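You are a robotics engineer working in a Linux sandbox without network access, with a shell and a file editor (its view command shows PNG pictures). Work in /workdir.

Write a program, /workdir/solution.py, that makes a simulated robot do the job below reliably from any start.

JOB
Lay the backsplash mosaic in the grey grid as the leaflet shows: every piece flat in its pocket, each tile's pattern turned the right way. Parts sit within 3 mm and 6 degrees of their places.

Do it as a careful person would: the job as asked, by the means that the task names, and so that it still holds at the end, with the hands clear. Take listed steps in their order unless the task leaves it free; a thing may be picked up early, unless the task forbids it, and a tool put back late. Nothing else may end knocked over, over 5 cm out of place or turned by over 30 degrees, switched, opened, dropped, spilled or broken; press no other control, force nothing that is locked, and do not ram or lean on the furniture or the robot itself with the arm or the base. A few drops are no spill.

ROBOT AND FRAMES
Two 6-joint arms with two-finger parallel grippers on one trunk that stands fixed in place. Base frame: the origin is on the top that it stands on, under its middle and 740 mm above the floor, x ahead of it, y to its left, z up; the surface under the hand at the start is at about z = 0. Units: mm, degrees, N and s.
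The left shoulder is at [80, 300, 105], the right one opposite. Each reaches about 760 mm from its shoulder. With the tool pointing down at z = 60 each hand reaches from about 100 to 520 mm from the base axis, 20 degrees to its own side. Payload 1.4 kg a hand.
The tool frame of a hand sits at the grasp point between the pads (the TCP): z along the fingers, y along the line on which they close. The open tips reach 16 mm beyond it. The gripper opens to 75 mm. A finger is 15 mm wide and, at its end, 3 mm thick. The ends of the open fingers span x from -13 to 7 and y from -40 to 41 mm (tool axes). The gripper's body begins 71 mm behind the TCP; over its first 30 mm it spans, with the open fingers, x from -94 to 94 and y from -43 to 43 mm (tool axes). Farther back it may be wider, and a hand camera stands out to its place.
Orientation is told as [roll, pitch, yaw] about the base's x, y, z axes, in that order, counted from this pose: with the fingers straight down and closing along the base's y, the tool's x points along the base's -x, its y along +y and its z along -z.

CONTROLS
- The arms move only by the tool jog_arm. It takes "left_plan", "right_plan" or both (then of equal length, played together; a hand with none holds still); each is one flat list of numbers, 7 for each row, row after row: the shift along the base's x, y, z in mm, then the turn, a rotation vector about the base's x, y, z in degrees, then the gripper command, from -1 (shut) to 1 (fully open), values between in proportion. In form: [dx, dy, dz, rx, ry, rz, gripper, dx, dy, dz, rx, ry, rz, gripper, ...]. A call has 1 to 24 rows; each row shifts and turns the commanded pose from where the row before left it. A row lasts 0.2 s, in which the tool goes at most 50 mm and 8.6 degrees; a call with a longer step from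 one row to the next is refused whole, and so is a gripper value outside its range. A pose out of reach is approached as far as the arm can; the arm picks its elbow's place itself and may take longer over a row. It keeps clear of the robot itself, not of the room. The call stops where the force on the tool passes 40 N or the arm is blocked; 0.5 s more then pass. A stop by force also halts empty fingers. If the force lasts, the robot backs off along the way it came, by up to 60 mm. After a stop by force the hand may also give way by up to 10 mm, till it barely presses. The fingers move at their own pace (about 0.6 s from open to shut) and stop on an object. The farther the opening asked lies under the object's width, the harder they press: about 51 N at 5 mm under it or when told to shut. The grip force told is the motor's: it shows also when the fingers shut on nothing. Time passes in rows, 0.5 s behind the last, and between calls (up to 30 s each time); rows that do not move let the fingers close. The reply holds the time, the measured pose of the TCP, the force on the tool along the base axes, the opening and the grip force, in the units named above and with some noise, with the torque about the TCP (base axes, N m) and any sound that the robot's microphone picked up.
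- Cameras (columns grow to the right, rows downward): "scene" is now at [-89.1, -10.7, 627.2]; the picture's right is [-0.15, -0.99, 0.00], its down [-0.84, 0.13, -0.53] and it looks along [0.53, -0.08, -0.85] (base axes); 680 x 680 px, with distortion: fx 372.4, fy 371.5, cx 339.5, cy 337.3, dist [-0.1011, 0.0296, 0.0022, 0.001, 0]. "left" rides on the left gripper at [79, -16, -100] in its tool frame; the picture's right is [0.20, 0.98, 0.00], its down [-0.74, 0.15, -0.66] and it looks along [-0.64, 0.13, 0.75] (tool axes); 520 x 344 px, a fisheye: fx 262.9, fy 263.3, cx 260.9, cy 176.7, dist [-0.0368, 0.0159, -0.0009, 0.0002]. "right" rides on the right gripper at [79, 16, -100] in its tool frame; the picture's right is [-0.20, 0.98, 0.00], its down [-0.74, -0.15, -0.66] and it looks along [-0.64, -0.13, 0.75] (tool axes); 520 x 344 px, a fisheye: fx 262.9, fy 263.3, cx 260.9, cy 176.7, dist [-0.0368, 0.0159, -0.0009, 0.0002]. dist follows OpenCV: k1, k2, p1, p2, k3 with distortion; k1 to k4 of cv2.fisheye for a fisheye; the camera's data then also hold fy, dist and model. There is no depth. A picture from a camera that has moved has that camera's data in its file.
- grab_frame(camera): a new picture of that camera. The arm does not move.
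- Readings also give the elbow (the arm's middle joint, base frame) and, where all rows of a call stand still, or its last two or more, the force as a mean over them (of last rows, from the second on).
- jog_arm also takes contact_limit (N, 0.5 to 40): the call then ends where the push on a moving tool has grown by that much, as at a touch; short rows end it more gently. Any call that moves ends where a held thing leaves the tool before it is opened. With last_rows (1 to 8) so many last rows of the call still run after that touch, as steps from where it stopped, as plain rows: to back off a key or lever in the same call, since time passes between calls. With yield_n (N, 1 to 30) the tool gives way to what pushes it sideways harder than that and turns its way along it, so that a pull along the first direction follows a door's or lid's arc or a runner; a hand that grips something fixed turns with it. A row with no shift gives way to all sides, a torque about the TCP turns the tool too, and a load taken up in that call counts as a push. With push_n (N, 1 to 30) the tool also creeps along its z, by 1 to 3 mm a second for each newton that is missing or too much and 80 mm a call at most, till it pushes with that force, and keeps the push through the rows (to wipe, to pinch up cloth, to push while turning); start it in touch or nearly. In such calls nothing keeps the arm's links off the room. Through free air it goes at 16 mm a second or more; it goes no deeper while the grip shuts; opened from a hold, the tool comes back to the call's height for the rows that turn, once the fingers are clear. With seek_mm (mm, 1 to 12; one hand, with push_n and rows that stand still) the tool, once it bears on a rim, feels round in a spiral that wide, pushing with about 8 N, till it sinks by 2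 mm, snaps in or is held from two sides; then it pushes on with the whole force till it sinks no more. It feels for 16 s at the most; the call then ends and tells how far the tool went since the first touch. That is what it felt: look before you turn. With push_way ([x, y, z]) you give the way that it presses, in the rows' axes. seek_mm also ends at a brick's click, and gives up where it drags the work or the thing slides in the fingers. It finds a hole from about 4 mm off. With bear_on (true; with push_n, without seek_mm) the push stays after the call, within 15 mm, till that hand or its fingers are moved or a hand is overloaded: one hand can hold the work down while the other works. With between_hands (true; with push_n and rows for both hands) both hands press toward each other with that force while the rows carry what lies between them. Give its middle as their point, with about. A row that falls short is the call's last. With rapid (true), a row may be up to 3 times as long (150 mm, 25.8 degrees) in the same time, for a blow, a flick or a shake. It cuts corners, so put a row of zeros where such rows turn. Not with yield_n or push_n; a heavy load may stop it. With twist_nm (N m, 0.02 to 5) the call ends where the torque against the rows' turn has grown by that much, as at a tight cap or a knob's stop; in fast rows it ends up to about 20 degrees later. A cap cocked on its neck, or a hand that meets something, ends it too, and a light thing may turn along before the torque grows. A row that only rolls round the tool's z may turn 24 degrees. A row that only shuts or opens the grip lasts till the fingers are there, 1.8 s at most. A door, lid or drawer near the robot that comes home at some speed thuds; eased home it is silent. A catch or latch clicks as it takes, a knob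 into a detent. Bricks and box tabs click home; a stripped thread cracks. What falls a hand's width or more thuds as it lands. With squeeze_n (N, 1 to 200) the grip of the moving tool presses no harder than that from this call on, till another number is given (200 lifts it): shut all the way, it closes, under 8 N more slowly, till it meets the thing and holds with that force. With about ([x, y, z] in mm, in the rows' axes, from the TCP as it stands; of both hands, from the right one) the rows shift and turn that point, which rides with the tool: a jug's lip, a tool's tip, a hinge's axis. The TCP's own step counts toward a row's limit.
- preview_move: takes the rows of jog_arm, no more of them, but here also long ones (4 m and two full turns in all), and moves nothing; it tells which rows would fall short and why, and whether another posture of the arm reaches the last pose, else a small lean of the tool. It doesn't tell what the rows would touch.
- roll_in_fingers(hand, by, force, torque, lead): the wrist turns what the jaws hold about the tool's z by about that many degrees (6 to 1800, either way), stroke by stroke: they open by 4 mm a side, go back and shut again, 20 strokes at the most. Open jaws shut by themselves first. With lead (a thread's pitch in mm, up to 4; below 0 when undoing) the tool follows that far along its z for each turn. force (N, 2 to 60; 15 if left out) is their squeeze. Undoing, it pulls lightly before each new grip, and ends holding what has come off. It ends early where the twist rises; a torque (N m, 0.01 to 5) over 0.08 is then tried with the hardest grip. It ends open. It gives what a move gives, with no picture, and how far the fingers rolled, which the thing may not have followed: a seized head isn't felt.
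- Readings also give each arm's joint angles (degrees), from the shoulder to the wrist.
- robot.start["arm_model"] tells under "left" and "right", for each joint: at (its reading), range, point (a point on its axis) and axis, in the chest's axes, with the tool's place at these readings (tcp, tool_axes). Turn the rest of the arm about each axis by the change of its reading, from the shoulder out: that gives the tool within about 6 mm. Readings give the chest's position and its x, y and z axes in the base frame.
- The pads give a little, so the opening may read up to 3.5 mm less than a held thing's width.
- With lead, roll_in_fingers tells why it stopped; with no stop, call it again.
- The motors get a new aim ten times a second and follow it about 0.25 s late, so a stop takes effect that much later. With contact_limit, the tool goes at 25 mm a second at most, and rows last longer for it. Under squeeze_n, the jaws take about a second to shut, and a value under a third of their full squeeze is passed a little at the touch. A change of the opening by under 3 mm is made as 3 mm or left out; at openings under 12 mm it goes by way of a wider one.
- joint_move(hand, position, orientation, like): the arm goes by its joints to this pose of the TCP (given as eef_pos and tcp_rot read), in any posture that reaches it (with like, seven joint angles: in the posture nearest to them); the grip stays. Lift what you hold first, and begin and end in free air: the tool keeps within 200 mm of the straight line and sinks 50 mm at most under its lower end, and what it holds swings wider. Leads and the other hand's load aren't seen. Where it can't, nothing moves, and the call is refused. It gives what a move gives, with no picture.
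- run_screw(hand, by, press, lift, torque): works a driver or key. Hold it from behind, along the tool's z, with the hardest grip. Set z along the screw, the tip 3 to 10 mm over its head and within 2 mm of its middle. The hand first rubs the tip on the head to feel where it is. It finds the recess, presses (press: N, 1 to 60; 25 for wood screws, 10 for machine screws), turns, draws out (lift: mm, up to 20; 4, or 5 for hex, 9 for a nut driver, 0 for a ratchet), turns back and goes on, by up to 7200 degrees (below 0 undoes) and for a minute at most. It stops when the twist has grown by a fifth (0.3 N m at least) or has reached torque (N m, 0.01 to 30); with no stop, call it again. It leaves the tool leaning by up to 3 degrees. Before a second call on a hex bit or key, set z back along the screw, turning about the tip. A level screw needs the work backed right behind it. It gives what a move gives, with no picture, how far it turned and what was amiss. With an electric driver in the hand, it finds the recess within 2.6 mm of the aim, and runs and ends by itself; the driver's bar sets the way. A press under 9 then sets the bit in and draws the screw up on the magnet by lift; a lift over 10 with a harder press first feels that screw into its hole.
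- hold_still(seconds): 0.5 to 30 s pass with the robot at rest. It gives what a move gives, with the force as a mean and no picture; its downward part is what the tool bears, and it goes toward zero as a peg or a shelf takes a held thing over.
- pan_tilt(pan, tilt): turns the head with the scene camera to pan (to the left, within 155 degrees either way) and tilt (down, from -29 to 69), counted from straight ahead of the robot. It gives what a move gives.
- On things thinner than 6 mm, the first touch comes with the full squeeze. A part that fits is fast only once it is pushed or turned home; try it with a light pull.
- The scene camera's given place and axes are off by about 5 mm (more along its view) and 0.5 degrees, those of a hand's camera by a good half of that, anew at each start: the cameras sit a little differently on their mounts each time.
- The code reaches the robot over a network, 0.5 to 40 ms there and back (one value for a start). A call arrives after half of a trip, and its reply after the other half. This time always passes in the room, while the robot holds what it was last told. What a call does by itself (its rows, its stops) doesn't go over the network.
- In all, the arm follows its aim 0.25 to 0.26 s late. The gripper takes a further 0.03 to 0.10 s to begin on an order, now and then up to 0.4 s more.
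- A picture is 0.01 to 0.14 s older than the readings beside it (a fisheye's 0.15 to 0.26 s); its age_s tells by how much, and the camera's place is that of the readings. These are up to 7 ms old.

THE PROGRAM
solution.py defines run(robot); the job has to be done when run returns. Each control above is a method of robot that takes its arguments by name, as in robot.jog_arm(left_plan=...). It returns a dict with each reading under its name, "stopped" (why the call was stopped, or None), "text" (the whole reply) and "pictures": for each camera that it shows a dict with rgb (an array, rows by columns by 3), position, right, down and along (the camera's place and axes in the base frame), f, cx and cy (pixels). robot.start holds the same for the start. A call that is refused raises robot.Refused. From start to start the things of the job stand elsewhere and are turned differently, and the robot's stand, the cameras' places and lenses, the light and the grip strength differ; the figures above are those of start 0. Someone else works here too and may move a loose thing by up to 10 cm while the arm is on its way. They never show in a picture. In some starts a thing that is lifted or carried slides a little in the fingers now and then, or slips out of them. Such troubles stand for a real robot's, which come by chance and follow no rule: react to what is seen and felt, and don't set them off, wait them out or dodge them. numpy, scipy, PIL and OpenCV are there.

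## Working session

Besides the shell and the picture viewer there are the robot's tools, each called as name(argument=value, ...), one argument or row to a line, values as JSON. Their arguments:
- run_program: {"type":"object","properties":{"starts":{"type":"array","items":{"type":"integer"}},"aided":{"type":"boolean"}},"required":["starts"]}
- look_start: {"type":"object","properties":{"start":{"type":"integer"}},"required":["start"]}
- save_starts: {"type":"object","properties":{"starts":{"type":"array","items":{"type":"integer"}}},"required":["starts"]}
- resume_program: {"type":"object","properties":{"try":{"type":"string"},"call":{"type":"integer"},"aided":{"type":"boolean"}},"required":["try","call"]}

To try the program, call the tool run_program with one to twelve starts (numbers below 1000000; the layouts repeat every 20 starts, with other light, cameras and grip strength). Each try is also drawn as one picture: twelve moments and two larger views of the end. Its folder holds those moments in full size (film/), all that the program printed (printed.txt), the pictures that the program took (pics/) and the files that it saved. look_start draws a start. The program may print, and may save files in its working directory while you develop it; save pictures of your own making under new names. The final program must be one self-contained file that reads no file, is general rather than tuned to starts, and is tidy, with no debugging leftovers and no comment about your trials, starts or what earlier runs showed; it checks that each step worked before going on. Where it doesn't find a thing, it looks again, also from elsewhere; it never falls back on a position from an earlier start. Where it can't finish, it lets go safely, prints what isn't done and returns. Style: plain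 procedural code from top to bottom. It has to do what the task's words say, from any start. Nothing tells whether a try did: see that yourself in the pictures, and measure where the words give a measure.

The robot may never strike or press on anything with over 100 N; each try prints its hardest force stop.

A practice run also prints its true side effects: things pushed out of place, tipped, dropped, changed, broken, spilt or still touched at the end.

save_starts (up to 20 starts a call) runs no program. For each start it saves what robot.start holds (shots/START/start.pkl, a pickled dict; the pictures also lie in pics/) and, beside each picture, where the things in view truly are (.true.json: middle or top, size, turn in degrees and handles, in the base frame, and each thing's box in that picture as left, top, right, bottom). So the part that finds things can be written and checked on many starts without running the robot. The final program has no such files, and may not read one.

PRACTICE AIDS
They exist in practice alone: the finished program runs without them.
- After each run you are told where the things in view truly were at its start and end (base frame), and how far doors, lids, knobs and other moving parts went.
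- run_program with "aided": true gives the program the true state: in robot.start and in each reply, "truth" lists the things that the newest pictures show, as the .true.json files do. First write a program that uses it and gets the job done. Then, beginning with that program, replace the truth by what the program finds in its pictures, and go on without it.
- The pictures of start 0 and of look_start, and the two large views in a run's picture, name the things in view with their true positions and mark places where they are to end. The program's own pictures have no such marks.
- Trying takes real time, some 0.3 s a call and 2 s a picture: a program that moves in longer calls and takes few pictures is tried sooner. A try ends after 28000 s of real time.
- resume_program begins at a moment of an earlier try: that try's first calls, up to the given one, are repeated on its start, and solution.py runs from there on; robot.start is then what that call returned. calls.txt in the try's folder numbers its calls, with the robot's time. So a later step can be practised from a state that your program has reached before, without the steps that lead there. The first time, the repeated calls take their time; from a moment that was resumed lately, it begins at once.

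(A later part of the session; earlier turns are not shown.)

```bash
cd /workdir; cat src/a_base.py
```

```text
"""Lay the backsplash mosaic of the leaflet in the grey grid.

The head camera finds the grid and the pieces. Each arm is then calibrated on the grid with its hand
camera, and every piece is picked, lowered into its pocket and checked under that camera.
Poses are 4 x 4 matrices in the base frame; units are mm and degrees.
"""
from functools import lru_cache
from itertools import combinations, permutations, product

import cv2
import numpy as np
from scipy.fft import irfft2, next_fast_len, rfft2
from scipy.ndimage import gaussian_filter1d
from scipy.optimize import linear_sum_assignment
from scipy.spatial.transform import Rotation

# The things of the job. A piece's frame lies in the middle of its top face, the grid's on its floor.
TILES = ('blue', 'yellow', 'green', 'red')
STRIPS = ('long', 'short')
CORNERS = ('corner', 'toppled')  # a corner piece that stands, and one that lies on its side
SIZE = {'long': (204, 16, 15), 'short': (152, 16, 15), 'corner': (16, 16, 19), 'toppled': (19, 16, 16),
        **{kind: (48, 48, 10) for kind in TILES}}
TILE_ROUNDING, CORNER_ROUNDING = 0.8, 1.5
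STRIP_RIM = np.array([0.3, 0.3, 1.4])  # how far in and down from its edges a strip's bright top seems to end
SYMMETRY = {'grid': 180, 'long': 180, 'short': 180, 'corner': 90, 'toppled': 180, **{kind: 360 for kind in TILES}}
COLOUR = {'blue': (45, 80, 160), 'yellow': (215, 165, 45), 'green': (50, 135, 90), 'red': (175, 55, 50),
          'long': (220, 218, 205), 'short': (220, 218, 205), 'corner': (45, 45, 48), 'toppled': (45, 45, 48),
          'grid': (115, 130, 145), 'leaflet': (185, 190, 198), 'white': (225, 225, 215), 'wood': (180, 158, 115)}
SIDE_LIGHT = (0.64, 0.59, 0.48)
BOARD, STAND, FLOOR, RIM = 12.0, 19.0, 16.0, 21.0
GRID_INSIDE, GRID_OUTSIDE, BOARD_OUTSIDE = (99.0, 125.1), (105.8, 131.9), (160, 435)
RIBS_X, RIBS_Y = (-78, -26, 26, 78), (-104, -52, 0, 52, 104)
LEAFLET, LEAFLET_TILT = (150, 211), 60

# The leaflet's steps: kind, place in the grid and turn of each piece.
STEPS = (
    (('blue', 52, 78, 180), ('yellow', 52, 26, 180), ('yellow', 52, -26, 90), ('blue', 52, -78, 90)),
    (('green', 0, 78, 0), ('red', 0, 26, 180), ('red', 0, -26, 0), ('green', 0, -78, 180)),
    (('blue', -52, 78, -90), ('yellow', -52, 26, -90), ('yellow', -52, -26, 0), ('blue', -52, -78, 0)),
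    (('short', 0, 114, 0), ('short', 0, -114, 0), ('long', 88, 0, 90), ('long', -88, 0, 90)),
    (('corner', 88, 114, 0), ('corner', 88, -114, 0), ('corner', -88, 114, 0), ('corner', -88, -114, 0)),
)

# The hand, in tool axes. A finger's points are x, distance outward from its pad, and z.
DOWN = np.diag([-1.0, 1.0, -1.0])
OPEN = 75.0
FINGER_EDGES = (((6.02, 2.92, 16), (6.54, 7.42, -11.71), 1), ((6.54, 7.42, -11.71), (6.64, 21.13, -45), 1),
                ((-6.89, 0, 16), (-47.9, 0, -40), -1), ((6.02, 0, 16), (-6.89, 0, 16), -1))
FINGER_PARTS = (((6, 0, 16), (6, 3, 16), (-7, 0, 16), (-7, 3, 16),
                 (7, 0, -12), (7, 7.5, -12), (-27, 0, -12), (-27, 6, -12)),
                ((7, 0, -12), (7, 7.5, -12), (-27, 0, -12), (-27, 6, -12), (7, 0, -48), (7, 26, -48),
                 (-52, 0, -48), (7, 0, -75), (7, 26, -75), (-52, 0, -75)))
HAND_CORNERS = [(x, side * y, z) for side in (-1, 1)
                for x, y, z in ((94, 43, -71), (-94, 43, -71), (105, 40, -115), (0, 60, -45), (-20, 72, -70))]
TIP = (-0.4, 0, 16)
JOINTS = [0, 1, 3, 4, 5, 6]
LAG = np.array([0.07, 0.22, 0.1, 0.33, 0.4, 0.55])  # by how much friction holds each joint back

# Heights: of the hand over a piece while it looks, and of a carried piece's underside.
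HOVER, CARRY = 45, 47


# ---------------------------------------------------------------- geometry

def pose_of(place=(0, 0, 0), turn=(0, 0, 0)):
    """The pose with this place and this rotation vector."""
    pose = np.eye(4)
    pose[:3, :3] = Rotation.from_rotvec(np.radians(turn)).as_matrix()
    pose[:3, 3] = place
    return pose


def pose_with_axes(place, axes):
    return pose_of(place, Rotation.from_matrix(np.transpose(axes)).as_rotvec(degrees=True))


def level_pose(place, yaw):
    return pose_of(place, (0, 0, yaw))


def inverse(pose):
    return np.linalg.inv(pose)


def apply(pose, points):
    return np.asarray(points, float) @ pose[:3, :3].T + pose[:3, 3]


def difference(a, b):
    """Shift and rotation vector that lead from pose b to pose a."""
    turn = Rotation.from_matrix(a[:3, :3] @ b[:3, :3].T).as_rotvec()
    return np.r_[a[:3, 3] - b[:3, 3], np.degrees(turn)]


def motion_about(pivot, change):
    """The motion that shifts the pivot by change[:3] and turns about it by change[3:]."""
    motion = pose_of(turn=change[3:])
    motion[:3, 3] = pivot + change[:3] - motion[:3, :3] @ pivot
    return motion


def raised(pose, height):
    return pose_of((0, 0, height)) @ pose


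def turned_towards(pose, reference, period):
    """The pose turned about its own z by whole periods, to come nearest to the reference."""
    turn = yaw_of(inverse(reference) @ pose)
    return pose @ level_pose((0, 0, 0), wrapped(turn, period) - turn)


def yaw_of(pose):
    return np.degrees(np.arctan2(pose[1, 0], pose[0, 0]))


def tilt_of(pose):
    return np.degrees(np.arccos(np.clip(pose[2, 2], -1, 1)))


def wrapped(angle, period=360):
    return (angle + period / 2) % period - period / 2


def unit(vectors):
    return vectors / (np.linalg.norm(vectors, axis=-1, keepdims=True) + 1e-12)


def filled(corners, steps):
    """Points along all the lines between these corners."""
    corners = np.array(corners, float)
    return np.vstack([(corners[:, None] * (steps - k) + corners * k).reshape(-1, 3) / steps for k in range(1, steps // 2 + 1)])


def spread(*sigmas):
    return np.diag(np.square(sigmas, dtype=float))


# ---------------------------------------------------------------- what the things look like

def is_white(kind, x, y):
    """Where a tile's pattern is white."""
    if kind == 'blue':
        return np.abs(np.hypot(x - 24, y - 24) - 26.15) < 9.75
    if kind == 'red':
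        return np.abs(np.hypot(x, y - 24) - 13.7) < 7.1
    if kind == 'yellow':
        return x + y > 6.05
    if kind == 'green':
        return (np.abs(x) < 20.1) & (y < 20 - 1.25 * np.abs(x)) & (y > 4.05 - 1.205 * np.abs(x))
    return np.zeros(np.shape(x), bool)


@lru_cache(None)
def blocks(kind):
    """The boxes that a thing is made of, as lowest and highest corner."""
    if kind == 'leaflet':
        return [(-np.r_[LEAFLET, 0.5], np.r_[LEAFLET, 0])]
    if kind != 'grid':
        x, y, z = np.array(SIZE[kind]) * (0.5, 0.5, 1)
        return [(np.array([-x, -y, -z]), np.array([x, y, 0]))]
    (ix, iy), (ox, oy), rim = GRID_INSIDE, GRID_OUTSIDE, RIM - FLOOR
    corners = [((-ox, -oy, BOARD - FLOOR), (ox, oy, 0))]
    for s in (-1, 1):
        corners += [((s * ix, -oy, 0), (s * ox, oy, rim)), ((-ix, s * iy, 0), (ix, s * oy, rim))]
    return [(np.minimum(a, b), np.maximum(a, b)) for a, b in corners]


def line(a, b, trust=1.0, margin=2.0, spacing=2.2, rib=False, bulge=(0, 0, 0)):
    """Samples along an edge: point, direction, bulge, how far it can be trusted, and whether it is a rib's flank.

    The points of a rounded edge lie on its axis, and the bulge leads from there to the middle of the rounding.
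    """
    a, b = np.array(a, float), np.array(b, float)
    length, way = np.linalg.norm(b - a), unit(b - a)
    along = np.linspace(margin, length - margin, max(3, int(length / spacing)))
    return np.c_[a + along[:, None] * way, np.tile(np.r_[way, bulge, trust, rib], (len(along), 1))]


def rectangle(x, y, z, trust=1.0, spacing=2.2):
    corners = [(x, y, z), (-x, y, z), (-x, -y, z), (x, -y, z)]
    return [line(corners[i - 1], corners[i], trust, spacing=spacing) for i in range(4)]


def arc(x, y, radius, first, last, count):
    a = np.radians(np.linspace(first, last, count))
    return np.c_[x + radius * np.cos(a), y + radius * np.sin(a), 0 * a, -np.sin(a), np.cos(a),
                 np.tile((0, 0, 0, 0, 1, 0), (count, 1))]


@lru_cache(None)
def outline(kind):
    """Samples of all the edges of a thing. Edges at its foot lie in shadow and are trusted less."""
    if kind == 'grid':
        rim = RIM - FLOOR
        edges = rectangle(*GRID_OUTSIDE, rim, 1, 4) + rectangle(*GRID_INSIDE, rim, 0.9, 4)
        edges += rectangle(*GRID_OUTSIDE, BOARD - FLOOR, 0.1, 4)
        for s in (-1, 1):
            edges += [line((x + s, -104 * s, 1.65), (x + s, 104 * s, 1.65), 0.4, 5, 6, True) for x in RIBS_X]
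            edges += [line((78 * s, y + s, 1.65), (-78 * s, y + s, 1.65), 0.4, 5, 6, True) for y in RIBS_Y]
        return np.vstack(edges)
    if kind == 'leaflet':
        return np.vstack(rectangle(*LEAFLET, 0, 1, 8))
    if kind in STRIPS:
        x, y, z = np.array(SIZE[kind]) * (0.5, 0.5, 0) - STRIP_RIM
        return np.vstack([line((s * x, -y, z), (s * x, y, z), 1, 2.5, 1) for s in (-1, 1)]
                         + [line((-x, s * y, z), (x, s * y, z), 1, 4, 3.5) for s in (-1, 1)])
    half, middle, edges = np.array(SIZE[kind]) / 2 - TILE_ROUNDING, (0, 0, -SIZE[kind][2] / 2), []
    for axis, i, j in product(range(3), (-1, 1), (-1, 1)):
        way, side = np.roll((1, 0, 0), axis), np.roll((0, i, j), axis)
        edges.append(line(middle + half * (side - way), middle + half * (side + way), (0.15, 0.4, 1)[side[2] + 1],
                          1.2, 2.2 if half @ way > 10 else 1.2, bulge=TILE_ROUNDING * unit(side)))
    if kind == 'blue':
        edges += [arc(24, 24, 16.4, 188, 262, 10), arc(24, 24, 35.9, 184, 266, 22)]
    if kind == 'red':
        edges += [arc(0, 24, 6.6, 195, 345, 10), arc(0, 24, 20.8, 186, 354, 28)]
    if kind == 'yellow':
        edges += [line((-17.95, 24, 0), (24, -17.95, 0), margin=4)]
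    if kind == 'green':
        for side in (-20.1, 20.1):
            edges += [line((0, 20, 0), (side, -5.1, 0)), line((0, 4.05, 0), (side, -20.2, 0), margin=3),
                      line((side, -5.1, 0), (side, -20.2, 0), margin=3)]
    return np.vstack(edges)


@lru_cache(None)
def probes(kind):
    """For each half of each border of a corner piece's faces: five rows of points that lead inward, and the normal."""
    half, rows, normals = np.array(SIZE[kind]) / 2, [], []
    for (up, out, along), i, j, k in product(permutations(np.eye(3)), (-1, 1), (-1, 1), (-1, 1)):
        across = out @ half - np.array([1.3, 2.1, 3.1, 4.1, 5.1])[:, None, None]
        lengths = (along @ half - 2.2) * np.array([0.2, 0.55, 0.9])[:, None]
        rows.append(i * up * half + j * out * across + k * along * lengths - (0, 0, half[2]))
        normals.append(i * up)
    return np.array(rows), np.array(normals)


def footprint(kind):
    """Points all over a piece's underside."""
    return np.mgrid[-0.4:0.5:0.2, -0.4:0.5:0.2, -1:0].reshape(3, -1).T * SIZE[kind]


def trace(eye, rays, things):
    """For each ray from the eye: the index of the thing that it meets (or -1), the colour and the distance."""
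    who, far = np.full(len(rays), -1), np.full(len(rays), 1e9)
    colour = np.tile(np.array(COLOUR['wood'], float), (len(rays), 1))
    for index, thing in enumerate(things):
        kind, back = thing['kind'], inverse(thing['pose'])
        origin, ways = apply(back, eye), rays @ back[:3, :3].T
        near = np.flatnonzero(origin @ origin - (ways @ origin) ** 2 < np.sum(np.square(blocks(kind)[0][0])) + 99)
        ways = np.where(np.abs(ways[near]) < 1e-9, 1e-9, ways[near])
        for low, high in blocks(kind) if len(near) else ():
            t1, t2 = (low - origin) / ways, (high - origin) / ways
            entries = np.minimum(t1, t2)
            t = entries.max(1)
            hit = (t < np.maximum(t1, t2).min(1)) & (t > 0) & (t < far[near])
            face, point = entries[hit].argmax(1), origin + ways[hit] * t[hit, None]
            shade = np.where(face[:, None] == 2, 1, 0.6 if kind == 'grid' else SIDE_LIGHT) * COLOUR[kind]
            shade[(face == 2) & (point[:, 2] > -1) & is_white(kind, point[:, 0], point[:, 1])] = COLOUR['white']
            who[near[hit]], colour[near[hit]], far[near[hit]] = index, shade, t[hit]
    return who, colour, far


def heights_under(points, things):
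    """Height of the highest of the things, or else of the board or the table, at each point."""
    eye = np.r_[points[:, :2].mean(0), 1e4]
    rays = unit(points - eye)
    far = trace(eye, rays, things)[2]
    on_board = (np.abs(apply(inverse(things[0]['pose']), points)[:, :2]) < BOARD_OUTSIDE).all(1)
    return np.maximum(eye[2] + far * rays[:, 2], BOARD * on_board)
```

```bash
cd /workdir; cat src/b_vision.py
```

```text
# ---------------------------------------------------------------- pictures

def view_of(picture):
    """A picture with the pose that its camera reports and a map of the pixels that can be used."""
    pose = pose_with_axes(picture['position'], [picture['right'], picture['down'], picture['along']])
    image = picture['rgb'].astype(np.float32)
    return dict(picture, pose=pose, image=image, clear=np.ones(image.shape[:2], np.uint8))


def project(view, points):
    """Pixels of points of the base frame. Points far outside the view land off the picture."""
    x, y, z = np.moveaxis(apply(inverse(view['pose']), points), -1, 0)
    k, off_axis = view['dist'], np.hypot(x, y) + 1e-9
    if view['model'] == 'fisheye':
        angle = np.minimum(np.arctan2(off_axis, z), 1.5)
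        scale = angle * np.polyval([k[3], k[2], k[1], k[0], 1], angle ** 2) / off_axis
        u, v = x * scale, y * scale
    else:
        z = np.maximum(z, off_axis / 2)
        x, y = x / z, y / z
        r2 = x * x + y * y
        scale = np.polyval([k[4], k[1], k[0], 1], r2)
        u = x * scale + 2 * k[2] * x * y + k[3] * (r2 + 2 * x * x)
        v = y * scale + 2 * k[3] * x * y + k[2] * (r2 + 2 * y * y)
    return np.stack([view['f'] * u + view['cx'], view['fy'] * v + view['cy']], -1)


def sample(image, pixels, method=cv2.INTER_LINEAR):
    return cv2.remap(image, pixels.astype(np.float32), None, method)


def disc(radius):
    return cv2.getStructuringElement(cv2.MORPH_ELLIPSE, (2 * radius + 1, 2 * radius + 1))


def finger_hulls(gap):
    """Points all over each convex part of the two fingers, in tool axes."""
    parts = [(np.array(part) + (0, gap / 2, 0)) * (1, side, 1) for part in FINGER_PARTS for side in (-1, 1)]
    return [filled(part, 3) for part in parts]


def mask_hand(view, mount, gap):
    """Strike the fingers, the gripper and the fisheye's dark corners from the usable pixels."""
    hidden = np.zeros_like(view['clear'])
    for points in finger_hulls(gap):
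        pixels = project(dict(view, pose=mount), points).round().astype(np.int32)
        cv2.fillConvexPoly(hidden, cv2.convexHull(pixels), 1)
    rows, columns = np.indices(hidden.shape)
    hidden[(np.hypot(columns - view['cx'], rows - view['cy']) > view['f']) | (rows > view['cy'] + 105)] = 1
    hidden[:1], hidden[:, :1], hidden[:, -1:] = 1, 1, 1
    view['clear'] = 1 - cv2.dilate(hidden, disc(3))


def tones(colours):
    """Brightness and two hues on a log scale, where light and colour cast only add a constant."""
    mix = np.array([[0.2, 0.2, 0.2], [1, -1, 0], [0.35, 0.35, -0.7]])
    return (np.log(np.maximum(colours, 0) + 15) @ mix.T).astype(np.float32)


def strip_faults(view, kind, pose):
    """In how many ways this isn't such a strip: it is whiter than either side, and goes on as far as its kind does."""
    along = np.r_[8:70:12, SIZE['long'][0] / 2 - np.array([12, 9, 6])]
    rows = [[(side * x, y, 0) for x in along] for y in (0, -24, 24) for side in (-1, 1)]
    pixels = project(view, apply(pose, rows))
    middle, left, right = tones(sample(view['image'], pixels))[..., 2].reshape(3, 2, -1)
    clear = sample(view['clear'], pixels, cv2.INTER_NEAREST).reshape(3, 2, -1) > 0
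    goes_on = np.median(middle[:, -3:], 1) < np.median(middle[:, :-3]) + 0.08
    whiter = (np.minimum(left, right) > middle + 0.04)[clear.all(0)]
    return np.where(clear[0, :, -3:].all(1), goes_on != (kind == 'long'), 0.2).sum() + (whiter.sum() < 0.4 * len(whiter))


def search(view, kind, centre, radius):
    """Level poses near the centre at which the picture looks like a thing of this kind: (score, pose), best first."""
    size = 2 * np.array(GRID_OUTSIDE) if kind == 'grid' else SIZE[kind][:2]
    length, eye = np.hypot(*size), view['pose'][:3, 3]
    step = 1.5 if kind in CORNERS else 2 if kind in TILES else 3 if kind in STRIPS else 5
    margin, reach = 5 if kind in CORNERS else 4, int(radius / step)
    half = int((length / 2 + 15) / step) + margin

    def plane(n):
        return np.asarray(centre) + step * np.moveaxis(np.mgrid[-n:n + 1, -n:n + 1, 0:1], 0, -1)[:, :, 0]

    def spectrum(a):
        return rfft2(a.astype(np.float32), shape, axes=(0, 1))

    def sums(product):
        return irfft2(product, shape, axes=(0, 1))[:2 * reach + 1, :2 * reach + 1]

    pixels = project(view, plane(half + reach))
    shape = (next_fast_len(len(pixels), True),) * 2
    blur = max(0.3, 0.4 * step * view['f'] / np.linalg.norm(eye - centre))
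    image = tones(sample(cv2.GaussianBlur(view['image'], None, blur), pixels))
    clear = sample(view['clear'], pixels, cv2.INTER_NEAREST)
    f_clear, f_image = spectrum(clear), spectrum(clear[..., None] * image)
    f_square = spectrum(clear * (image ** 2).sum(2))
    rays = unit(plane(half) - eye).reshape(-1, 3)
    yaws = np.arange(0, SYMMETRY[kind], 15 if length < 100 else 3) - 90
    scores = []
    for yaw in yaws:
        who, colour, _ = trace(eye, rays, [dict(kind=kind, pose=level_pose(centre, yaw))])
        body = (who == 0).astype(np.uint8).reshape(2 * half + 1, -1)
        weight = body + cv2.dilate(body, disc(margin))
        model = tones(cv2.GaussianBlur(colour.reshape(*body.shape, 3), None, 0.6))
        f_weight, f_model = spectrum(weight).conj(), spectrum(weight[..., None] * model).conj()
        count = np.maximum(sums(f_clear * f_weight), 1)
        seen, expected = sums(f_image * f_weight[..., None]), sums(f_clear[..., None] * f_model)
        both = sums((f_image * f_model).sum(2)) - (seen * expected).sum(2) / count
        in_image = sums(f_square * f_weight) - (seen ** 2).sum(2) / count
        in_model = sums(f_clear * spectrum(weight * (model ** 2).sum(2)).conj()) - (expected ** 2).sum(2) / count
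        in_model = np.maximum(in_model, 0.1)
        scale = np.sqrt(np.maximum(in_image, 0.15 * in_model) * in_model)
        scores.append(both / scale * np.clip(count / weight.sum() / 0.3 - 1, 0, 1))
    best, turn = np.max(scores, 0).astype(np.float32), yaws[np.argmax(scores, 0)]
    peaks = np.argwhere((best >= cv2.dilate(best, disc(3))) & (best > 0.35))
    found = [(float(best[i, j]), level_pose(plane(reach)[i, j], turn[i, j])) for i, j in peaks]
    if kind in STRIPS:
        found = [(score - 0.25 * strip_faults(view, kind, pose), pose) for score, pose in found]
    return sorted(found, key=lambda match: -match[0])[:6]


def edge_pixels(view, points, ways, across):
    """Pixels of edge samples, and the edges' normals in the picture on the side of 'across'."""
    pixels = project(view, points)
    tangent = unit(project(view, points + 0.2 * ways) - pixels)
    normal = np.c_[-tangent[:, 1], tangent[:, 0]]
    return pixels, normal * np.sign(((project(view, points + 0.2 * across) - pixels) * normal).sum(1))[:, None]


def edge_samples(eye, thing):
    """A thing's edge samples in the base frame: point, direction, depth in its box, trust, and whether it is a rib's."""
    samples, pose = outline(thing['kind']), thing['pose']
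    points, ways, bulge = apply(pose, samples[:, :3]), samples[:, 3:6] @ pose[:3, :3].T, samples[:, 6:9] @ pose[:3, :3].T
    # A rounded edge is seen where the rays graze it, or else as a crease along its middle.
    across, radius = unit(np.cross(points - eye, ways)), np.linalg.norm(bulge, axis=1)
    sideways, forward = (across * bulge).sum(1), (np.cross(across, ways) * bulge).sum(1)
    angle = np.degrees(np.arctan2(np.abs(sideways), forward)) * (radius > 0)
    points = points + np.where(angle[:, None] < 45, bulge, across * (np.sign(sideways) * radius)[:, None])
    depth = 0.45 * radius + np.linalg.norm(STRIP_RIM) * (thing['kind'] in STRIPS)
    # A face that is seen very obliquely mirrors the background, so its far edge doesn't show.
    return np.c_[points, ways, depth, samples[:, 9:]][angle < 120]


def visible_edges(view, things, chosen):
    """The edge samples of the chosen things that show in the picture and can't be mistaken for their neighbours."""
    eye = view['pose'][:3, 3]
    parts = [edge_samples(eye, things[index]) for index in chosen]
    samples = np.c_[np.vstack(parts), np.repeat(chosen, [len(part) for part in parts])]
    samples = samples[sample(view['clear'], project(view, samples[None, :, :3]), cv2.INTER_NEAREST)[0] > 0]
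    if len(samples) == 0:
        return dict(points=samples)
    points, ways, (depth, trust, rib, owner) = samples[:, :3], samples[:, 3:6], samples[:, 6:].T
    rays, distance = unit(points - eye), np.linalg.norm(points - eye, axis=1)
    across = np.cross(rays, ways)
    steps = np.array([-5, -2.5, -0.15, 0, 0.15, 2.5, 5])[:, None]
    fan = unit(rays + (steps / view['f'] + np.sign(steps) * depth / distance)[..., None] * unit(across))
    who, colour, far = (a.reshape(7, len(rays), *a.shape[1:]) for a in trace(eye, fan.reshape(-1, 3), things))
    # Beside a piece, the grid's floor lies in shadow.
    colour[(who == 0) & (owner > 0) & (eye[2] + far * fan[..., 2] < RIM - 0.5)] *= 0.5
    change, beside = colour[4] - colour[2], np.diff(colour, axis=0)[[0, 1, 4, 5]]
    contrast = np.linalg.norm(change, axis=1)
    distinct = ((np.linalg.norm(beside[1:3], axis=2) < 0.5 * contrast).all(0)
                & ((beside * change).sum(2) < 0.6 * contrast ** 2).all(0) & (contrast > 40))
    shows = (far[3] > distance - 4) & (who[[2, 4]] == owner).any(0) & (np.linalg.norm(across, axis=1) > 0.25)
    keep = shows & np.where(rib, (who[1:6] == owner).all(0) & (across[:, 2] < 0.25 * rays[:, 2]), distinct)
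    pixels, normal = edge_pixels(view, points[keep], ways[keep], unit(across[keep]))
    trust = trust * np.where((owner > 0) & (len(chosen) > 1), 0.3, 1)
    return dict(points=points[keep], pixels=pixels, normal=normal, trust=trust[keep], rib=rib[keep] > 0,
                owner=owner[keep],  # DEBUG
                before=colour[2][keep], after=colour[4][keep], inner=(who[2] == who[4])[keep])


def measure_edges(view, edges, reach):
    """How far along its normal each edge lies from where it is expected, in pixels, and how strong it is."""
    def slope(profile):
        return (profile[:, 4:] + profile[:, 3:-1] - profile[:, 1:-3] - profile[:, :-4]) / 2

    steps, normal = np.arange(-reach - 2, reach + 2.1, 0.5), edges['normal']
    pixels = edges['pixels'][:, None] + steps[:, None] * normal[:, None]
    tangent = np.c_[-normal[:, 1], normal[:, 0]][:, None]
    profile = np.mean([sample(view['image'], pixels + t * tangent, cv2.INTER_CUBIC) for t in (-1.2, 0, 1.2)], 0)
    profile, steps, rows = np.maximum(profile, 0), steps[2:-2], np.arange(len(normal))
    before, after = edges['before'], edges['after']
    change = unit(after) - unit(before)
    same_hue = np.linalg.norm(change, axis=1) < 0.16
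    plain = same_hue | (np.maximum(before[:, 2], after[:, 2]) > 200)
    change[plain] = (after - before)[plain] * (0.6, 0.8, 1)
    # A rib's flank shows as a dark line, which is a rising edge of the profile's slope.
    rib = edges['rib']
    profile[rib], change[rib] = np.maximum(128 + 5 * gaussian_filter1d(profile[rib], 2.5, axis=1, order=1), 0), 1
    score = (slope(profile) * unit(change)[:, None]).sum(2)
    # Which of a thing's own faces is the brighter depends on the light.
    crease = same_hue & edges['inner'] & ~rib
    score[crease] = np.maximum(score[crease], -0.7 * score[crease])
    middle = score[:, 2:-2]
    peaks = np.where((middle >= score[:, 1:-3]) & (middle > score[:, 3:-1]) & (middle > 3), middle, 0)
    at = np.argmax(peaks * np.exp(-0.5 * (steps[2:-2] / (reach + 0.5)) ** 2), axis=1)
    strength = peaks[rows, at]

    # Blur acts on the light itself, so the exact place is taken with the gamma undone.
    light = slope((profile / 255) ** 2.2)
    light = (light * unit(light[rows, at + 2])[:, None]).sum(2)
    at = at + 1 + np.argmax([light[rows, at + k] for k in (1, 2, 3)], axis=0)
    a, b, c = light[rows, at - 1], light[rows, at], light[rows, at + 1]
    return steps[at] + np.clip(0.25 * (a - c) / np.minimum(a - 2 * b + c, -1e-9), -0.75, 0.75), strength


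def edge_equations(view, edges, reach, pivot):
    """For each edge sample: how it moves with a motion about the pivot, its offset, strength and trust."""
    points = edges['points']
    if len(points) == 0:
        return np.zeros((0, 9))
    moved = project(view, points + 0.1 * np.eye(3)[:, None]) - edges['pixels']
    gradient = (moved * edges['normal']).sum(2).T / 0.1
    offset, strength = measure_edges(view, edges, reach)
    return np.c_[gradient, np.radians(np.cross(points - pivot, gradient)), offset, strength, edges['trust']]


def align(views, edges_after, pivot, covariance, reaches, start=np.zeros(6)):
    """The motion about the pivot that brings a model's edges onto those of the pictures.

    edges_after(view, motion) gives the model's edge samples; the covariance tells how far it may be expected to move.
    Gives the motion, its remaining covariance and the number and share of the edges that were found, or None.
    """
    x, prior = np.array(start, float), np.linalg.inv(covariance)
    for reach in reaches:
        edges = [edges_after(view, motion_about(pivot, x)) for view in views]
        table = np.vstack([edge_equations(*seen, reach, pivot + x[:3]) for seen in zip(views, edges)])
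        if len(table) < 6:
            return None
        design, (offset, strength, trust) = table[:, :6], table[:, 6:].T
        # Neighbouring samples share their errors, hence the large variance of a single one.
        certainty = trust / (0.8 ** 2 + (10 / (strength + 1e-3)) ** 2)
        # From afar, only the clearest edges can be told from their neighbours.
        certainty *= trust == 1 if reach > 6 else 1
        change = np.zeros(6)
        for width in np.geomspace(reach, max(0.6, reach / 4), 5):
            weight = certainty / (1 + ((offset - design @ change) / width) ** 2) ** 2
            information = design.T @ (design * weight[:, None]) + prior
            change = np.linalg.solve(information, design.T @ (weight * offset) - prior @ x)
        x = x + change
    found = (np.abs(offset - design @ change) < 1) & (strength > 0)
    return dict(motion=motion_about(pivot, x), covariance=np.linalg.inv(information), count=int(found.sum()),
                edges=dict(offset=offset, rest=offset - design @ change, strength=strength, **{k: np.concatenate([e[k] for e in edges if k in e]) for k in ('pixels', 'normal', 'trust')}, view=np.repeat([v.get('number', 0) for v in views], [len(e['points']) for e in edges])), x=x,  # DEBUG
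                share=np.average(found, weights=trust))


def align_things(views, things, chosen, pivot, covariance, reaches, start=np.zeros(6)):
    """Align the chosen things as one rigid group, while the others only hide and back them."""
    def edges_after(view, motion):
        moved = [dict(t, pose=motion @ t['pose']) if i in chosen else t for i, t in enumerate(things)]
        return visible_edges(view, moved, chosen)

    return align(views, edges_after, pivot, covariance, reaches, start)


def corner_scores(views, kind, turns, places):
    """How well a corner piece fits the pictures at each of these poses: about 1 where it lies, and below 0.5 elsewhere.

    Its glossy faces mirror their surroundings, so all that is asked is that they are smooth and end at their borders.
    """
    (rows, normals), total, weights = probes(kind), 0, 2 * len(views)
    normals, borders = normals @ turns.transpose(0, 2, 1), rows[:, 0, 1] @ turns.transpose(0, 2, 1) + places[:, None]
    for view in views:
        facing = (normals * unit(view['pose'][:3, 3] - borders)).sum(2)
        weight = np.clip((facing - 0.15) / 0.35, 0, 1) * (0.3 + 0.7 * np.maximum(normals[..., 2], 0) ** 2)
        guess, border = np.nonzero(weight)
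        pixels = project(view, rows[border].reshape(-1, 15, 3) @ turns[guess].transpose(0, 2, 1) + places[guess, None])
        weight = weight[guess, border] * sample(view['clear'], pixels, cv2.INTER_NEAREST).all(1)
        profile = sample(view['tones'], pixels).reshape(-1, 5, 3, 3).mean(2)
        change = np.diff(profile, axis=1) * np.outer((1.25, 1, 1, 1), (27, 10, 14))
        # The rounded rim is mostly brighter than the face.
        change[:, 0, 0] *= np.where(change[:, 0, 0] > 0, 0.6, 1)
        busy = 1 - 1 / (1 + (change ** 2).sum(2))
        total = total + np.bincount(guess, weight * (busy[:, 0] - busy[:, 2:].mean(1)), len(places))
        weights = weights + np.bincount(guess, weight, len(places))
    return 2.7 * total / weights


def align_corner(views, things, kind, pose, covariance):
    """The pose near this one at which a corner piece fits best, and its score, by a random search that narrows down."""
    random, root, half = np.random.default_rng(0), np.linalg.cholesky(covariance), np.array(SIZE[kind]) / 2
    views = [dict(view, tones=cv2.GaussianBlur(tones(view['image']), None, 0.85)) for view in views]
    # Only on the grid is the height of the ground known well enough to keep the piece above it.
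    ground = heights_under(apply(pose, footprint(kind)), things).min()
    ground = ground - 0.2 if ground > BOARD else -np.inf
    stride = np.minimum(0.5, np.array([1.2, 1.2, 1.2, 6, 6, 5]) / np.sqrt(np.diag(covariance)))
    kept, scores = np.zeros((0, 6)), []
    tries = random.normal(size=(600, 6)) @ root.T * np.linspace(0, 1.2, 600)[:, None]
    for step in range(11):
        turns = Rotation.from_rotvec(tries[:, 3:], degrees=True).as_matrix() @ pose[:3, :3]
        height = turns[:, 2, 2] * half[2] + np.abs(turns[:, 2]) @ (half - CORNER_ROUNDING) + CORNER_ROUNDING
        tries[:, 2] = np.maximum(tries[:, 2], ground + height - pose[2, 3])
        unlikely = 0.005 * (np.linalg.solve(root, tries.T) ** 2).sum(0)
        scores = np.r_[scores, corner_scores(views, kind, turns, pose[:3, 3] + tries[:, :3]) - unlikely]
        best = np.argsort(-scores)[:int(3 + 30 * 0.7 ** step)]
        kept, scores = np.vstack([kept, tries])[best], scores[best]
        tries = random.choice(kept, 200) + random.normal(size=(200, 6)) @ root.T * stride * 0.76 ** step
    return motion_about(pose[:3, 3], kept[0]) @ pose, scores[0]


def find_mount(view, nominal):
    """The camera's true pose on the hand, from the outline of the open fingers, or None."""
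    view = dict(view, pose=nominal)
    parts = []
    for side in (-1, 1):
        for a, b, outward in FINGER_EDGES:
            a, b = (np.array([a, b]) + (0, OPEN / 2, 0)) * (1, side, 1)
            samples = line(a, b, 0.3 if a[2] - b[2] > 50 else 1)
            parts.append(np.c_[samples, np.tile((0, side * outward, 0), (len(samples), 1))])
        samples = line((6.02, side * OPEN / 2, 16), (6.02, side * (OPEN / 2 + 2.92), 16), margin=0.95)
        parts.append(np.c_[samples, np.tile((0, 0, 1), (len(samples), 1))])
    samples = np.vstack(parts)
    never = np.zeros(len(samples), bool)

    def edges_after(view, motion):
        points = apply(motion, samples[:, :3])
        pixels, normal = edge_pixels(view, points, samples[:, 3:6], samples[:, 11:])
        return dict(points=points, pixels=pixels, normal=normal, trust=samples[:, 9], rib=never, inner=never,
                    before=np.full(points.shape, 40.0), after=np.full(points.shape, 210.0))

    fit = align([view], edges_after, nominal[:3, 3], spread(3, 3, 3, 0.2, 0.2, 0.2), (20, 14, 8, 5, 3, 2, 2))
    note('mount', view, fit)  # DEBUG
    return inverse(fit['motion']) @ nominal if fit and fit['share'] > 0.6 else None
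```

```bash
cd /workdir; cat src/c_arm.py
```

```text
# ---------------------------------------------------------------- the arms

def make_arm(start, name):
    """An arm's state. Its errors are: 7 links by 6, sag and slack of 6 joints, and 6 that hold only locally."""
    model, chest = start['arm_model'][name], np.array(start['chest position'])
    home = pose_with_axes(chest + model['tcp'], model['tool_axes'])
    axes = unit(np.array(model['axis'])[JOINTS])
    sigmas = np.r_[8, 8, 8, 1.5, 1.5, 1.5, np.tile([2, 2, 2, 1.5, 1.5, 1.5], 6), [1] * 6, [0.06] * 6, [0] * 6]
    arm = dict(name=name, side=1 if name == 'left' else -1, home=home, axes=axes,
               points=np.vstack([chest + np.array(model['point'])[JOINTS], home[:3, 3]]),
               at=np.array(model['at'])[JOINTS], limits=np.array(model['range'])[JOINTS],
               senses=np.sign([axes[0, 2], -axes[5] @ home[:3, 2]]), covariance=spread(*sigmas),
               play=np.zeros(6), bias=np.zeros(6), opening=OPEN, held=None, mount=None, parked=False, ready=False)
    arm['limits'][2, 0] += 12
    set_errors(arm, np.r_[np.zeros(48), [0.08] * 6, np.zeros(6)])
    take_readings(arm, start)
    arm['aim'], arm['q_seen'], arm['command'] = arm['q'], arm['q'], chain(arm, arm['q'])[0]
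    return arm


def set_errors(arm, errors):
    links = errors[:42].reshape(7, 6) + np.outer(np.arange(7) == 6, errors[54:])
    arm['errors'], arm['links'] = errors, [motion_about(p, e) for p, e in zip(arm['points'], links)]


def chain(arm, q, links=(np.eye(4),) * 7):
    """The tool's pose at these joint angles, and how it changes with the joints and with the links' errors."""
    turns = Rotation.from_rotvec(arm['axes'] * np.radians(q - arm['at'])[:, None]).as_matrix()
    joints = np.tile(np.eye(4), (6, 1, 1))
    joints[:, :3, :3] = turns
    joints[:, :3, 3] = arm['points'][:6] - np.einsum('kij,kj->ki', turns, arm['points'][:6])
    frames = [links[0]]
    for joint, link in zip(joints, links[1:]):
        frames.append(frames[-1] @ joint @ link)
    pose, frames = frames[-1] @ arm['home'], np.array(frames)
    axes = frames[:, :3, :3].transpose(0, 2, 1)
    levers = pose[:3, 3] - np.einsum('kij,kj->ki', frames[:, :3, :3], arm['points']) - frames[:, :3, 3]
    by_links = np.zeros((7, 6, 6))
    by_links[:, :3, :3] = by_links[:, 3:, 3:] = axes
    by_links[:, 3:, :3] = np.radians(np.cross(axes, levers[:, None]))
    by_joints = np.einsum('kij,ki->jk', by_links[:6, 3:], arm['axes'])
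    return pose, by_joints, by_links.reshape(42, 6).T


def true_chain(arm, q, play=np.zeros(6)):
    """Like chain, for the arm as calibrated; the last part is how the pose changes with all the errors."""
    load, errors = chain(arm, q)[1][2] / 5, arm['errors']
    pose, by_joints, by_links = chain(arm, q + errors[42:48] * load - errors[48:54] * play, arm['links'])
    return pose, by_joints, np.c_[by_links, by_joints * load, -by_joints * play, by_links[:, 36:]]


def tool_pose(arm):
    return true_chain(arm, arm['q'], arm['play'])[0]


def solve(arm, goal, q=None, model=true_chain):
    """The joint angles for a pose of the tool, or None."""
    if q is None:
        x, y = goal[:2, 3] - arm['points'][0, :2]
        bearing = np.degrees(np.arctan2(y, x))
        roll = wrapped(np.degrees(np.arctan2(-goal[0, 1], goal[1, 1])) - bearing)
        q = np.array([bearing * arm['senses'][0], 25, 80, 70, 90, roll * arm['senses'][1]])
    for _ in range(15):
        pose, by_joints, _ = model(arm, q)
        error = difference(goal, pose)
        if np.abs(error).max() < 0.01:
            return q
        step = np.linalg.solve(by_joints.T @ by_joints + 1e-4 * np.eye(6), by_joints.T @ error)
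        q = q + step * min(1, 25 / np.abs(step).max())
    return None


def take_readings(arm, reply):
    """Note where the arm stands. The pose is told more finely than the joint angles, so they are taken from it."""
    name = arm['name']
    pose = pose_of(reply[name + '_eef_pos'])
    pose[:3, :3] = Rotation.from_euler('xyz', reply[name + '_tcp_rot'], degrees=True).as_matrix() @ DOWN
    coarse = np.array(reply[name + '_joint angles'])[JOINTS]
    fine = solve(arm, pose, coarse, chain)
    arm['q'], arm['gap'] = coarse if fine is None else fine, reply[name + '_finger_gap']


def rows_through(arm, aims):
    """The plan of a jog through these joint angles, and the pose that it leaves commanded.

    The robot rounds each row, so the rows are rounded here and the rest is carried over.
    """
    command, rows = arm['command'], []
    for q in aims:
        row = difference(chain(arm, q)[0], command).round(1)
        command = motion_about(command[:3, 3], row) @ command
        rows += [*map(float, row), float(2 * arm['opening'] / OPEN - 1)]
    return {arm['name'] + '_plan': rows}, command


def jog(job, arm, aims, rest):
    """Command these joint angles and rest for some rows. False if the arm was stopped or fell short."""
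    steps = [arm['aim']]
    for q in aims:
        row = difference(chain(arm, q)[0], chain(arm, steps[-1])[0])
        count = int(max(np.linalg.norm(row[:3]) / 30, np.linalg.norm(row[3:]) / 7)) + 1
        steps += list(np.linspace(steps[-1], q, count + 1)[1:])
    steps += [steps[-1]] * rest
    for first in range(1, len(steps), 24):
        part, before = steps[first:first + 24], arm['q']
        plan, command = rows_through(arm, part)
        try:
            reply = job['robot'].jog_arm(**plan)
        except job['robot'].Refused:
            print('   REFUSED', plan)  # DEBUG
            return False
        take_readings(arm, reply)
        # A call that ends early leaves the arm commanded to where it stands.
        ended = reply['stopped'] or 'out of reach' in reply['text']
        arrived = not ended and np.abs(part[-1] - arm['q']).max() < 5
        note_jog(arm, before, part, reply, arrived)  # DEBUG
        # The slack in each joint lies to the side that the joint last came from.
        for q in part if arrived else ():
            follower = np.clip(before, q - 1.5 * LAG, q + 1.5 * LAG)
            arm['play'], before = np.clip(arm['play'] + (follower - before) / 0.1, -1, 1), follower
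        arm['play'] = np.clip(arm['play'] + (arm['q'] - before) / 0.3, -1, 1)
        arm['aim'], arm['command'] = (arm['q'], chain(arm, arm['q'])[0]) if ended else (part[-1], command)
        arm['parked'] = False
        if not arrived:
            break
    if arm['held']:
        arm['held']['pose'] = tool_pose(arm) @ inverse(arm['held']['grip'])
    return arrived


def anchor(job, arm):
    """Command the present aim outright. Jogs only add up, and each one that ends early leaves a little doubt."""
    pose = chain(arm, arm['aim'])[0]
    turn = Rotation.from_matrix(pose[:3, :3] @ DOWN).as_euler('xyz', degrees=True)
    try:
        reply = job['robot'].joint_move(hand=arm['name'], position=pose[:3, 3].tolist(), orientation=turn.tolist(),
                                        like=np.insert(arm['aim'], 2, 0).tolist())
    except job['robot'].Refused:
        print('   ANCHOR REFUSED')  # DEBUG
        return
    take_readings(arm, reply)
    arm['command'] = pose


def corners_of(kind):
    """A piece's four lower corners, in its own frame."""
    return np.array([(i / 2, j / 2, -1) for i in (-1, 1) for j in (-1, 1)]) * SIZE[kind]


def intrusion(job, tool, gap):
    """How far the hand reaches into the room that is kept free before the leaflet and beside it."""
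    if len(job['things']) < 2:
        return -np.inf
    depths = []
    for points, before, beside in ((filled(HAND_CORNERS, 7), 8, 14), (np.vstack(finger_hulls(gap)), 4, 4)):
        _, y, z = apply(inverse(job['things'][1]['pose']) @ tool, points).T
        depths.append(np.minimum(before - z, np.maximum(beside + LEAFLET[1] - np.abs(y), -40 - z)).max())
    return max(depths)


def strain(job, arm, tool, gap):
    """How awkward a pose of the tool is for the arm: infinite if it is out of reach or too near the leaflet."""
    if np.linalg.norm(tool[:2, 3] - arm['points'][0, :2]) > 620 or apply(tool, HAND_CORNERS)[:, 2].min() < 40:
        return np.inf
    crowding = intrusion(job, tool, gap)
    q = solve(arm, tool) if crowding < 6 else None
    if q is None:
        return np.inf
    room = np.minimum(q - arm['limits'][:, 0], arm['limits'][:, 1] - q)
    if room.min() < 3:
        return np.inf
    # With the elbow sharply bent, the hand comes near the arm's foot.
    nearness = np.maximum([q[2] - 132, crowding + 12, crowding], 0) @ (0.5, 0.3, 3)
    return np.sum((np.array([10, 10, 30, 6, 10, 10]) / room) ** 2) + nearness


def clear_of_leaflet(job, arm, poses):
    """These poses drawn back from the leaflet, with more at either end so that the hand backs away before it swings."""
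    points, held = np.vstack([HAND_CORNERS, *finger_hulls(arm['opening'])]), arm['held']
    if held:
        points = np.vstack([points, apply(inverse(held['grip']), corners_of(held['kind']))])
    to_leaflet = inverse(job['things'][1]['pose'])
    needed = np.clip([28 - 1.2 * apply(to_leaflet @ pose, points)[:, 2].min() for pose in poses], 0, 120)
    rows = np.arange(len(poses))
    backs = (needed - 8 * np.abs(rows - rows[:, None])).max(1)
    steps = [(poses[0], back) for back in np.arange(0, backs[0], 10)] + list(zip(poses, backs))
    steps += [(poses[-1], back) for back in np.arange(0, backs[-1], 8)[::-1]]
    return [pose_of((-back, 0, 0)) @ pose for pose, back in steps]


def route(job, arm, goal):
    """Joint angles, row by row, that swing the tool round the arm's foot to the goal; None if there are none."""
    here, end, foot = tool_pose(arm), solve(arm, goal), np.r_[arm['points'][0, :2], 0]
    if end is None:
        return None
    swing = (end - arm['q'])[[0, 5]] @ arm['senses']
    rest = difference(pose_of(turn=(0, 0, -swing)) @ goal, here)[3:]
    polar = [np.array([np.arctan2(y, x), np.hypot(x, y), z]) for x, y, z in (here[:3, 3] - foot, goal[:3, 3] - foot)]
    span = max(np.linalg.norm(goal[:3, 3] - here[:3, 3]) / 20, (here[2, 3] - goal[2, 3]) / 8,
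               (abs(swing) + np.linalg.norm(rest)) / 5.5)
    poses, path = [], [arm['q']]
    for share in np.linspace(0, 1, int(span + 2.7)):
        share -= 0.07 * np.sin(2 * np.pi * share)
        angle, radius, height = polar[0] + share * (polar[1] - polar[0])
        pose = pose_of(turn=(0, 0, share * swing)) @ pose_of(turn=share * rest) @ here
        pose[:3, 3] = foot + (radius * np.cos(angle), radius * np.sin(angle), height)
        poses.append(pose)
    wide_move = np.linalg.norm((goal - here)[:2, 3]) > 30 or abs(swing) > 10
    if job['things'] and wide_move and min(here[2, 3], goal[2, 3]) > 58:
        poses = clear_of_leaflet(job, arm, poses)
    for pose in poses[1:-1]:
        q = solve(arm, pose, path[-1])
        path.append(path[-1] + (end - path[-1]) / (len(poses) - len(path)) if q is None else q)
    return list(np.clip(path[1:] + [end], arm['limits'][:, 0] + 1, arm['limits'][:, 1] - 1))


def move(job, arm, goal, opening=None, rest=0):
    """Take the tool to a pose, to within a millimetre or two."""
    arm['opening'] = arm['opening'] if opening is None else opening
    path = route(job, arm, goal)
    if path is None:
        return False
    last_leg = path[-1] - ([arm['q']] * 3 + path)[-4]
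    lead = arm['bias'] * 0.5 + np.clip(last_leg / 0.3, -1, 1) * LAG
    return jog(job, arm, [q + lead for q in path], rest)


def settle(job, arm, goal, within):
    """Come down onto a pose close by; False if something is in the way.

    The joints always come from the same side, so that friction always costs the same.
    """
    q = solve(arm, goal, arm['q'])
    if q is None:
        return False
    by_joints = chain(arm, q)[1]
    up = np.linalg.solve(by_joints, (0, 0, 4, 0, 0, 0))
    way = -np.sign(up)
    # The foot and the wrist come from opposite sides, so that the tool hardly strays sideways.
    way[[0, 4, 5]] = 1, -np.sign(by_joints[:3, 0] @ by_joints[:3, 4]), 1
    back = -way * np.maximum(np.abs(up), 2.5 * LAG + 0.25)
    high = 0
    for attempt in range(10):
        aim = q + way * (LAG + arm['errors'][48:54]) + arm['bias']
        if not jog(job, arm, [aim + share * back for share in (1, 1, 0.6, 0.25, 0)], 2):
            return False
        arm['play'] = way
        error = difference(goal, tool_pose(arm))
        note_settle(arm, q, way, error)  # DEBUG
        high = high + 1 if error[2] < -2 else 0
        if high > 1 or error[2] < -3.5 or np.linalg.norm(error[:2]) > 4:
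            jog(job, arm, [aim + back], 1)
            return False
        step = np.clip(np.linalg.solve(by_joints, error), -0.4, 0.4)
        arm['bias'] = np.clip(arm['bias'] + (0.5 if attempt else 0.4) * step, -1, 1)
        if np.abs(error / (1, 1, 1.8, 1.2, 1.2, 0.9)).max() < within * (1 + 0.08 * attempt):
            break
    return True


def set_fingers(job, arm, opening):
    arm['opening'] = opening
    return jog(job, arm, [arm['aim']], 2)


def pointing_down(place, yaw, lean=0):
    """A pose of the tool. With a positive lean the fingers point ahead, to the camera's side."""
    pose = level_pose(place, yaw) @ pose_of(turn=(0, lean, 0))
    pose[:3, :3] = pose[:3, :3] @ DOWN
    return pose


def rise(job, arm, height):
    """Lift the tool straight up to at least this height."""
    here = tool_pose(arm)
    return here[2, 3] > height - 3 or move(job, arm, raised(here, height - here[2, 3]))


def park(job, arm):
    """Swing the arm out to its own side, clear of the work and of the head's view."""
    yaw = 110 * arm['side']
    place = apply(level_pose(arm['points'][0] * (1, 1, 0), yaw), (300, 0, 170))
    for height in (100, 140):
        if not arm['parked']:
            rise(job, arm, height)
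            arm['parked'] = move(job, arm, pointing_down(place, yaw, -20), OPEN)


def make_room(job, arm):
    for other in job['arms']:
        if other is not arm:
            park(job, other)


def take_picture(job, camera):
    reply = job['robot'].grab_frame(camera=camera)
    view = view_of(reply['pictures'][camera])
    view['truth'] = job['truth'] = reply.get('truth')  # DEBUG
    job['shots'] = view['number'] = job.get('shots', 0) + 1  # DEBUG
    return view


def landmarks(job):
    """The indices of the grid and of the tiles and strips that lie in it."""
    return [i for i, thing in enumerate(job['things']) if i == 0 or thing.get('pocket') and thing['kind'] not in CORNERS]


def look(job, arm):
    """A picture of the hand's camera, after which the arm's calibration is renewed on what shows of the grid."""
    view = take_picture(job, arm['name'])
    mask_hand(view, arm['mount'], arm['gap'])
    view['located'] = recalibrate(job, arm, view, 0.65) or recalibrate(job, arm, view, 0.7, 3)
    if arm['held']:
        arm['held']['pose'] = tool_pose(arm) @ inverse(arm['held']['grip'])
    return view


def recalibrate(job, arm, view, needed, doubt=0):
    """One step of a Kalman filter on the arm's errors. Sets the view's pose; False if the grid wasn't made out."""
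    kept = np.r_[np.ones(54), [0.9 * np.exp(-np.abs(arm['q'] - arm['q_seen']).max() / 8)] * 6]
    set_errors(arm, arm['errors'] * kept)
    local = np.r_[np.zeros(54), [0.7] * 3, [0.15] * 3]
    arm['covariance'] = arm['covariance'] * np.outer(kept, kept) + spread(*local * np.sqrt(1 - kept ** 2))
    arm['q_seen'], covariance = arm['q'], arm['covariance'] + spread(*2 * doubt * local)
    pose, _, by_errors = true_chain(arm, arm['q'], arm['play'])
    view['pose'], expected = pose @ arm['mount'], by_errors @ covariance @ by_errors.T
    sigma = np.sqrt(np.diag(expected))
    reaches = [r for r in (40, 28, 18, 10) if r < 4 * sigma[:3].max() + 8 * sigma[3:].max()] + [6, 3, 2]
    best = None
    for x, y in ((0, 0), (1, 1), (1, -1), (-1, 1), (-1, -1)):
        start = 1.3 * sigma * (x, y, 0, 0, 0, 0)
        fit = align_things([view], job['things'], landmarks(job), pose[:3, 3], expected, reaches, start)
        if fit and fit['count'] > 70 and (not best or fit['share'] > best['share']):
            best = fit
        if not fit or fit['share'] > 0.85 or len(reaches) == 3:
            break
    note('grid', view, best or fit, job, arm)  # DEBUG
    if not best or best['share'] < needed:
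        return False
    gain = covariance @ by_errors.T @ np.linalg.inv(expected)
    arm['covariance'] = covariance - gain @ (expected - best['covariance']) @ gain.T
    for _ in range(3):
        set_errors(arm, arm['errors'] + gain @ difference(inverse(best['motion']) @ pose, tool_pose(arm)))
    view['pose'] = tool_pose(arm) @ arm['mount']
    return True


def tour(job, arm, count):
    """Take the hand to so many places from which its camera sees the grid, and halt at each."""
    grid, side = job['things'][0]['pose'], arm['side']
    stations = ((0, 20, 115, 0, -10), (-30, 70, 90, -45, -5), (20, 90, 95, -90, -15), (50, 40, 85, 10, -15),
                (-50, 0, 80, -20, 0), (-10, 60, 100, 40, -5), (0, 100, 110, -60, -20), (-40, 100, 100, 0, -10))
    make_room(job, arm)
    rise(job, arm, 75)
    for x, y, z, yaw, lean in stations:
        place = apply(grid, (x, side * y, 0)) * (1, 1, 0) + (0, 0, z)
        poses = [pointing_down(place + (0, side * out, 0), side * yaw, lean) for out in range(0, 151, 30)]
        poses = [pose for pose in poses if strain(job, arm, pose, OPEN) < 12]
        if poses and count and move(job, arm, poses[0], OPEN, 3):
            count -= 1
            yield


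def calibrate(job, arm):
    """Look at the grid from several sides; find the camera's place on the hand and the arm's errors."""
    shots = [(take_picture(job, arm['name']), arm['q'], arm['play']) for _ in tour(job, arm, 6)]
    if len(shots) < 3:
        return False
    view, q, _ = shots[0]
    nominal = inverse(chain(arm, q)[0]) @ view['pose']
    steady = dict(view, image=np.median([shot[0]['image'] for shot in shots], axis=0))
    mounts = (find_mount(picture, nominal) for picture in [steady] + [shot[0] for shot in shots])
    arm['mount'] = next((mount for mount in mounts if mount is not None), nominal)
    # A view that was matched wrongly makes the others fail, so each is tried as the first.
    trials = []
    for first in range(len(shots)):
        trial, left = dict(arm), shots[first:] + shots[:first]
        for shot in left * 2:
            view, trial['q'], trial['play'] = shot
            mask_hand(view, arm['mount'], OPEN)
            if any(shot is other for other in left) and recalibrate(job, trial, view, 0.8):
                left = [other for other in left if other is not shot]
        trials.append((len(left), first, trial))
        if not left:
            break
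    unmatched, _, trial = min(trials)
    arm.update(trial, q=arm['q'], play=arm['play'])
    print('calibrated', arm['name'], [t[0] for t in trials], len(shots), difference(arm['mount'], nominal))  # DEBUG
    return len(shots) - unmatched >= 3
```

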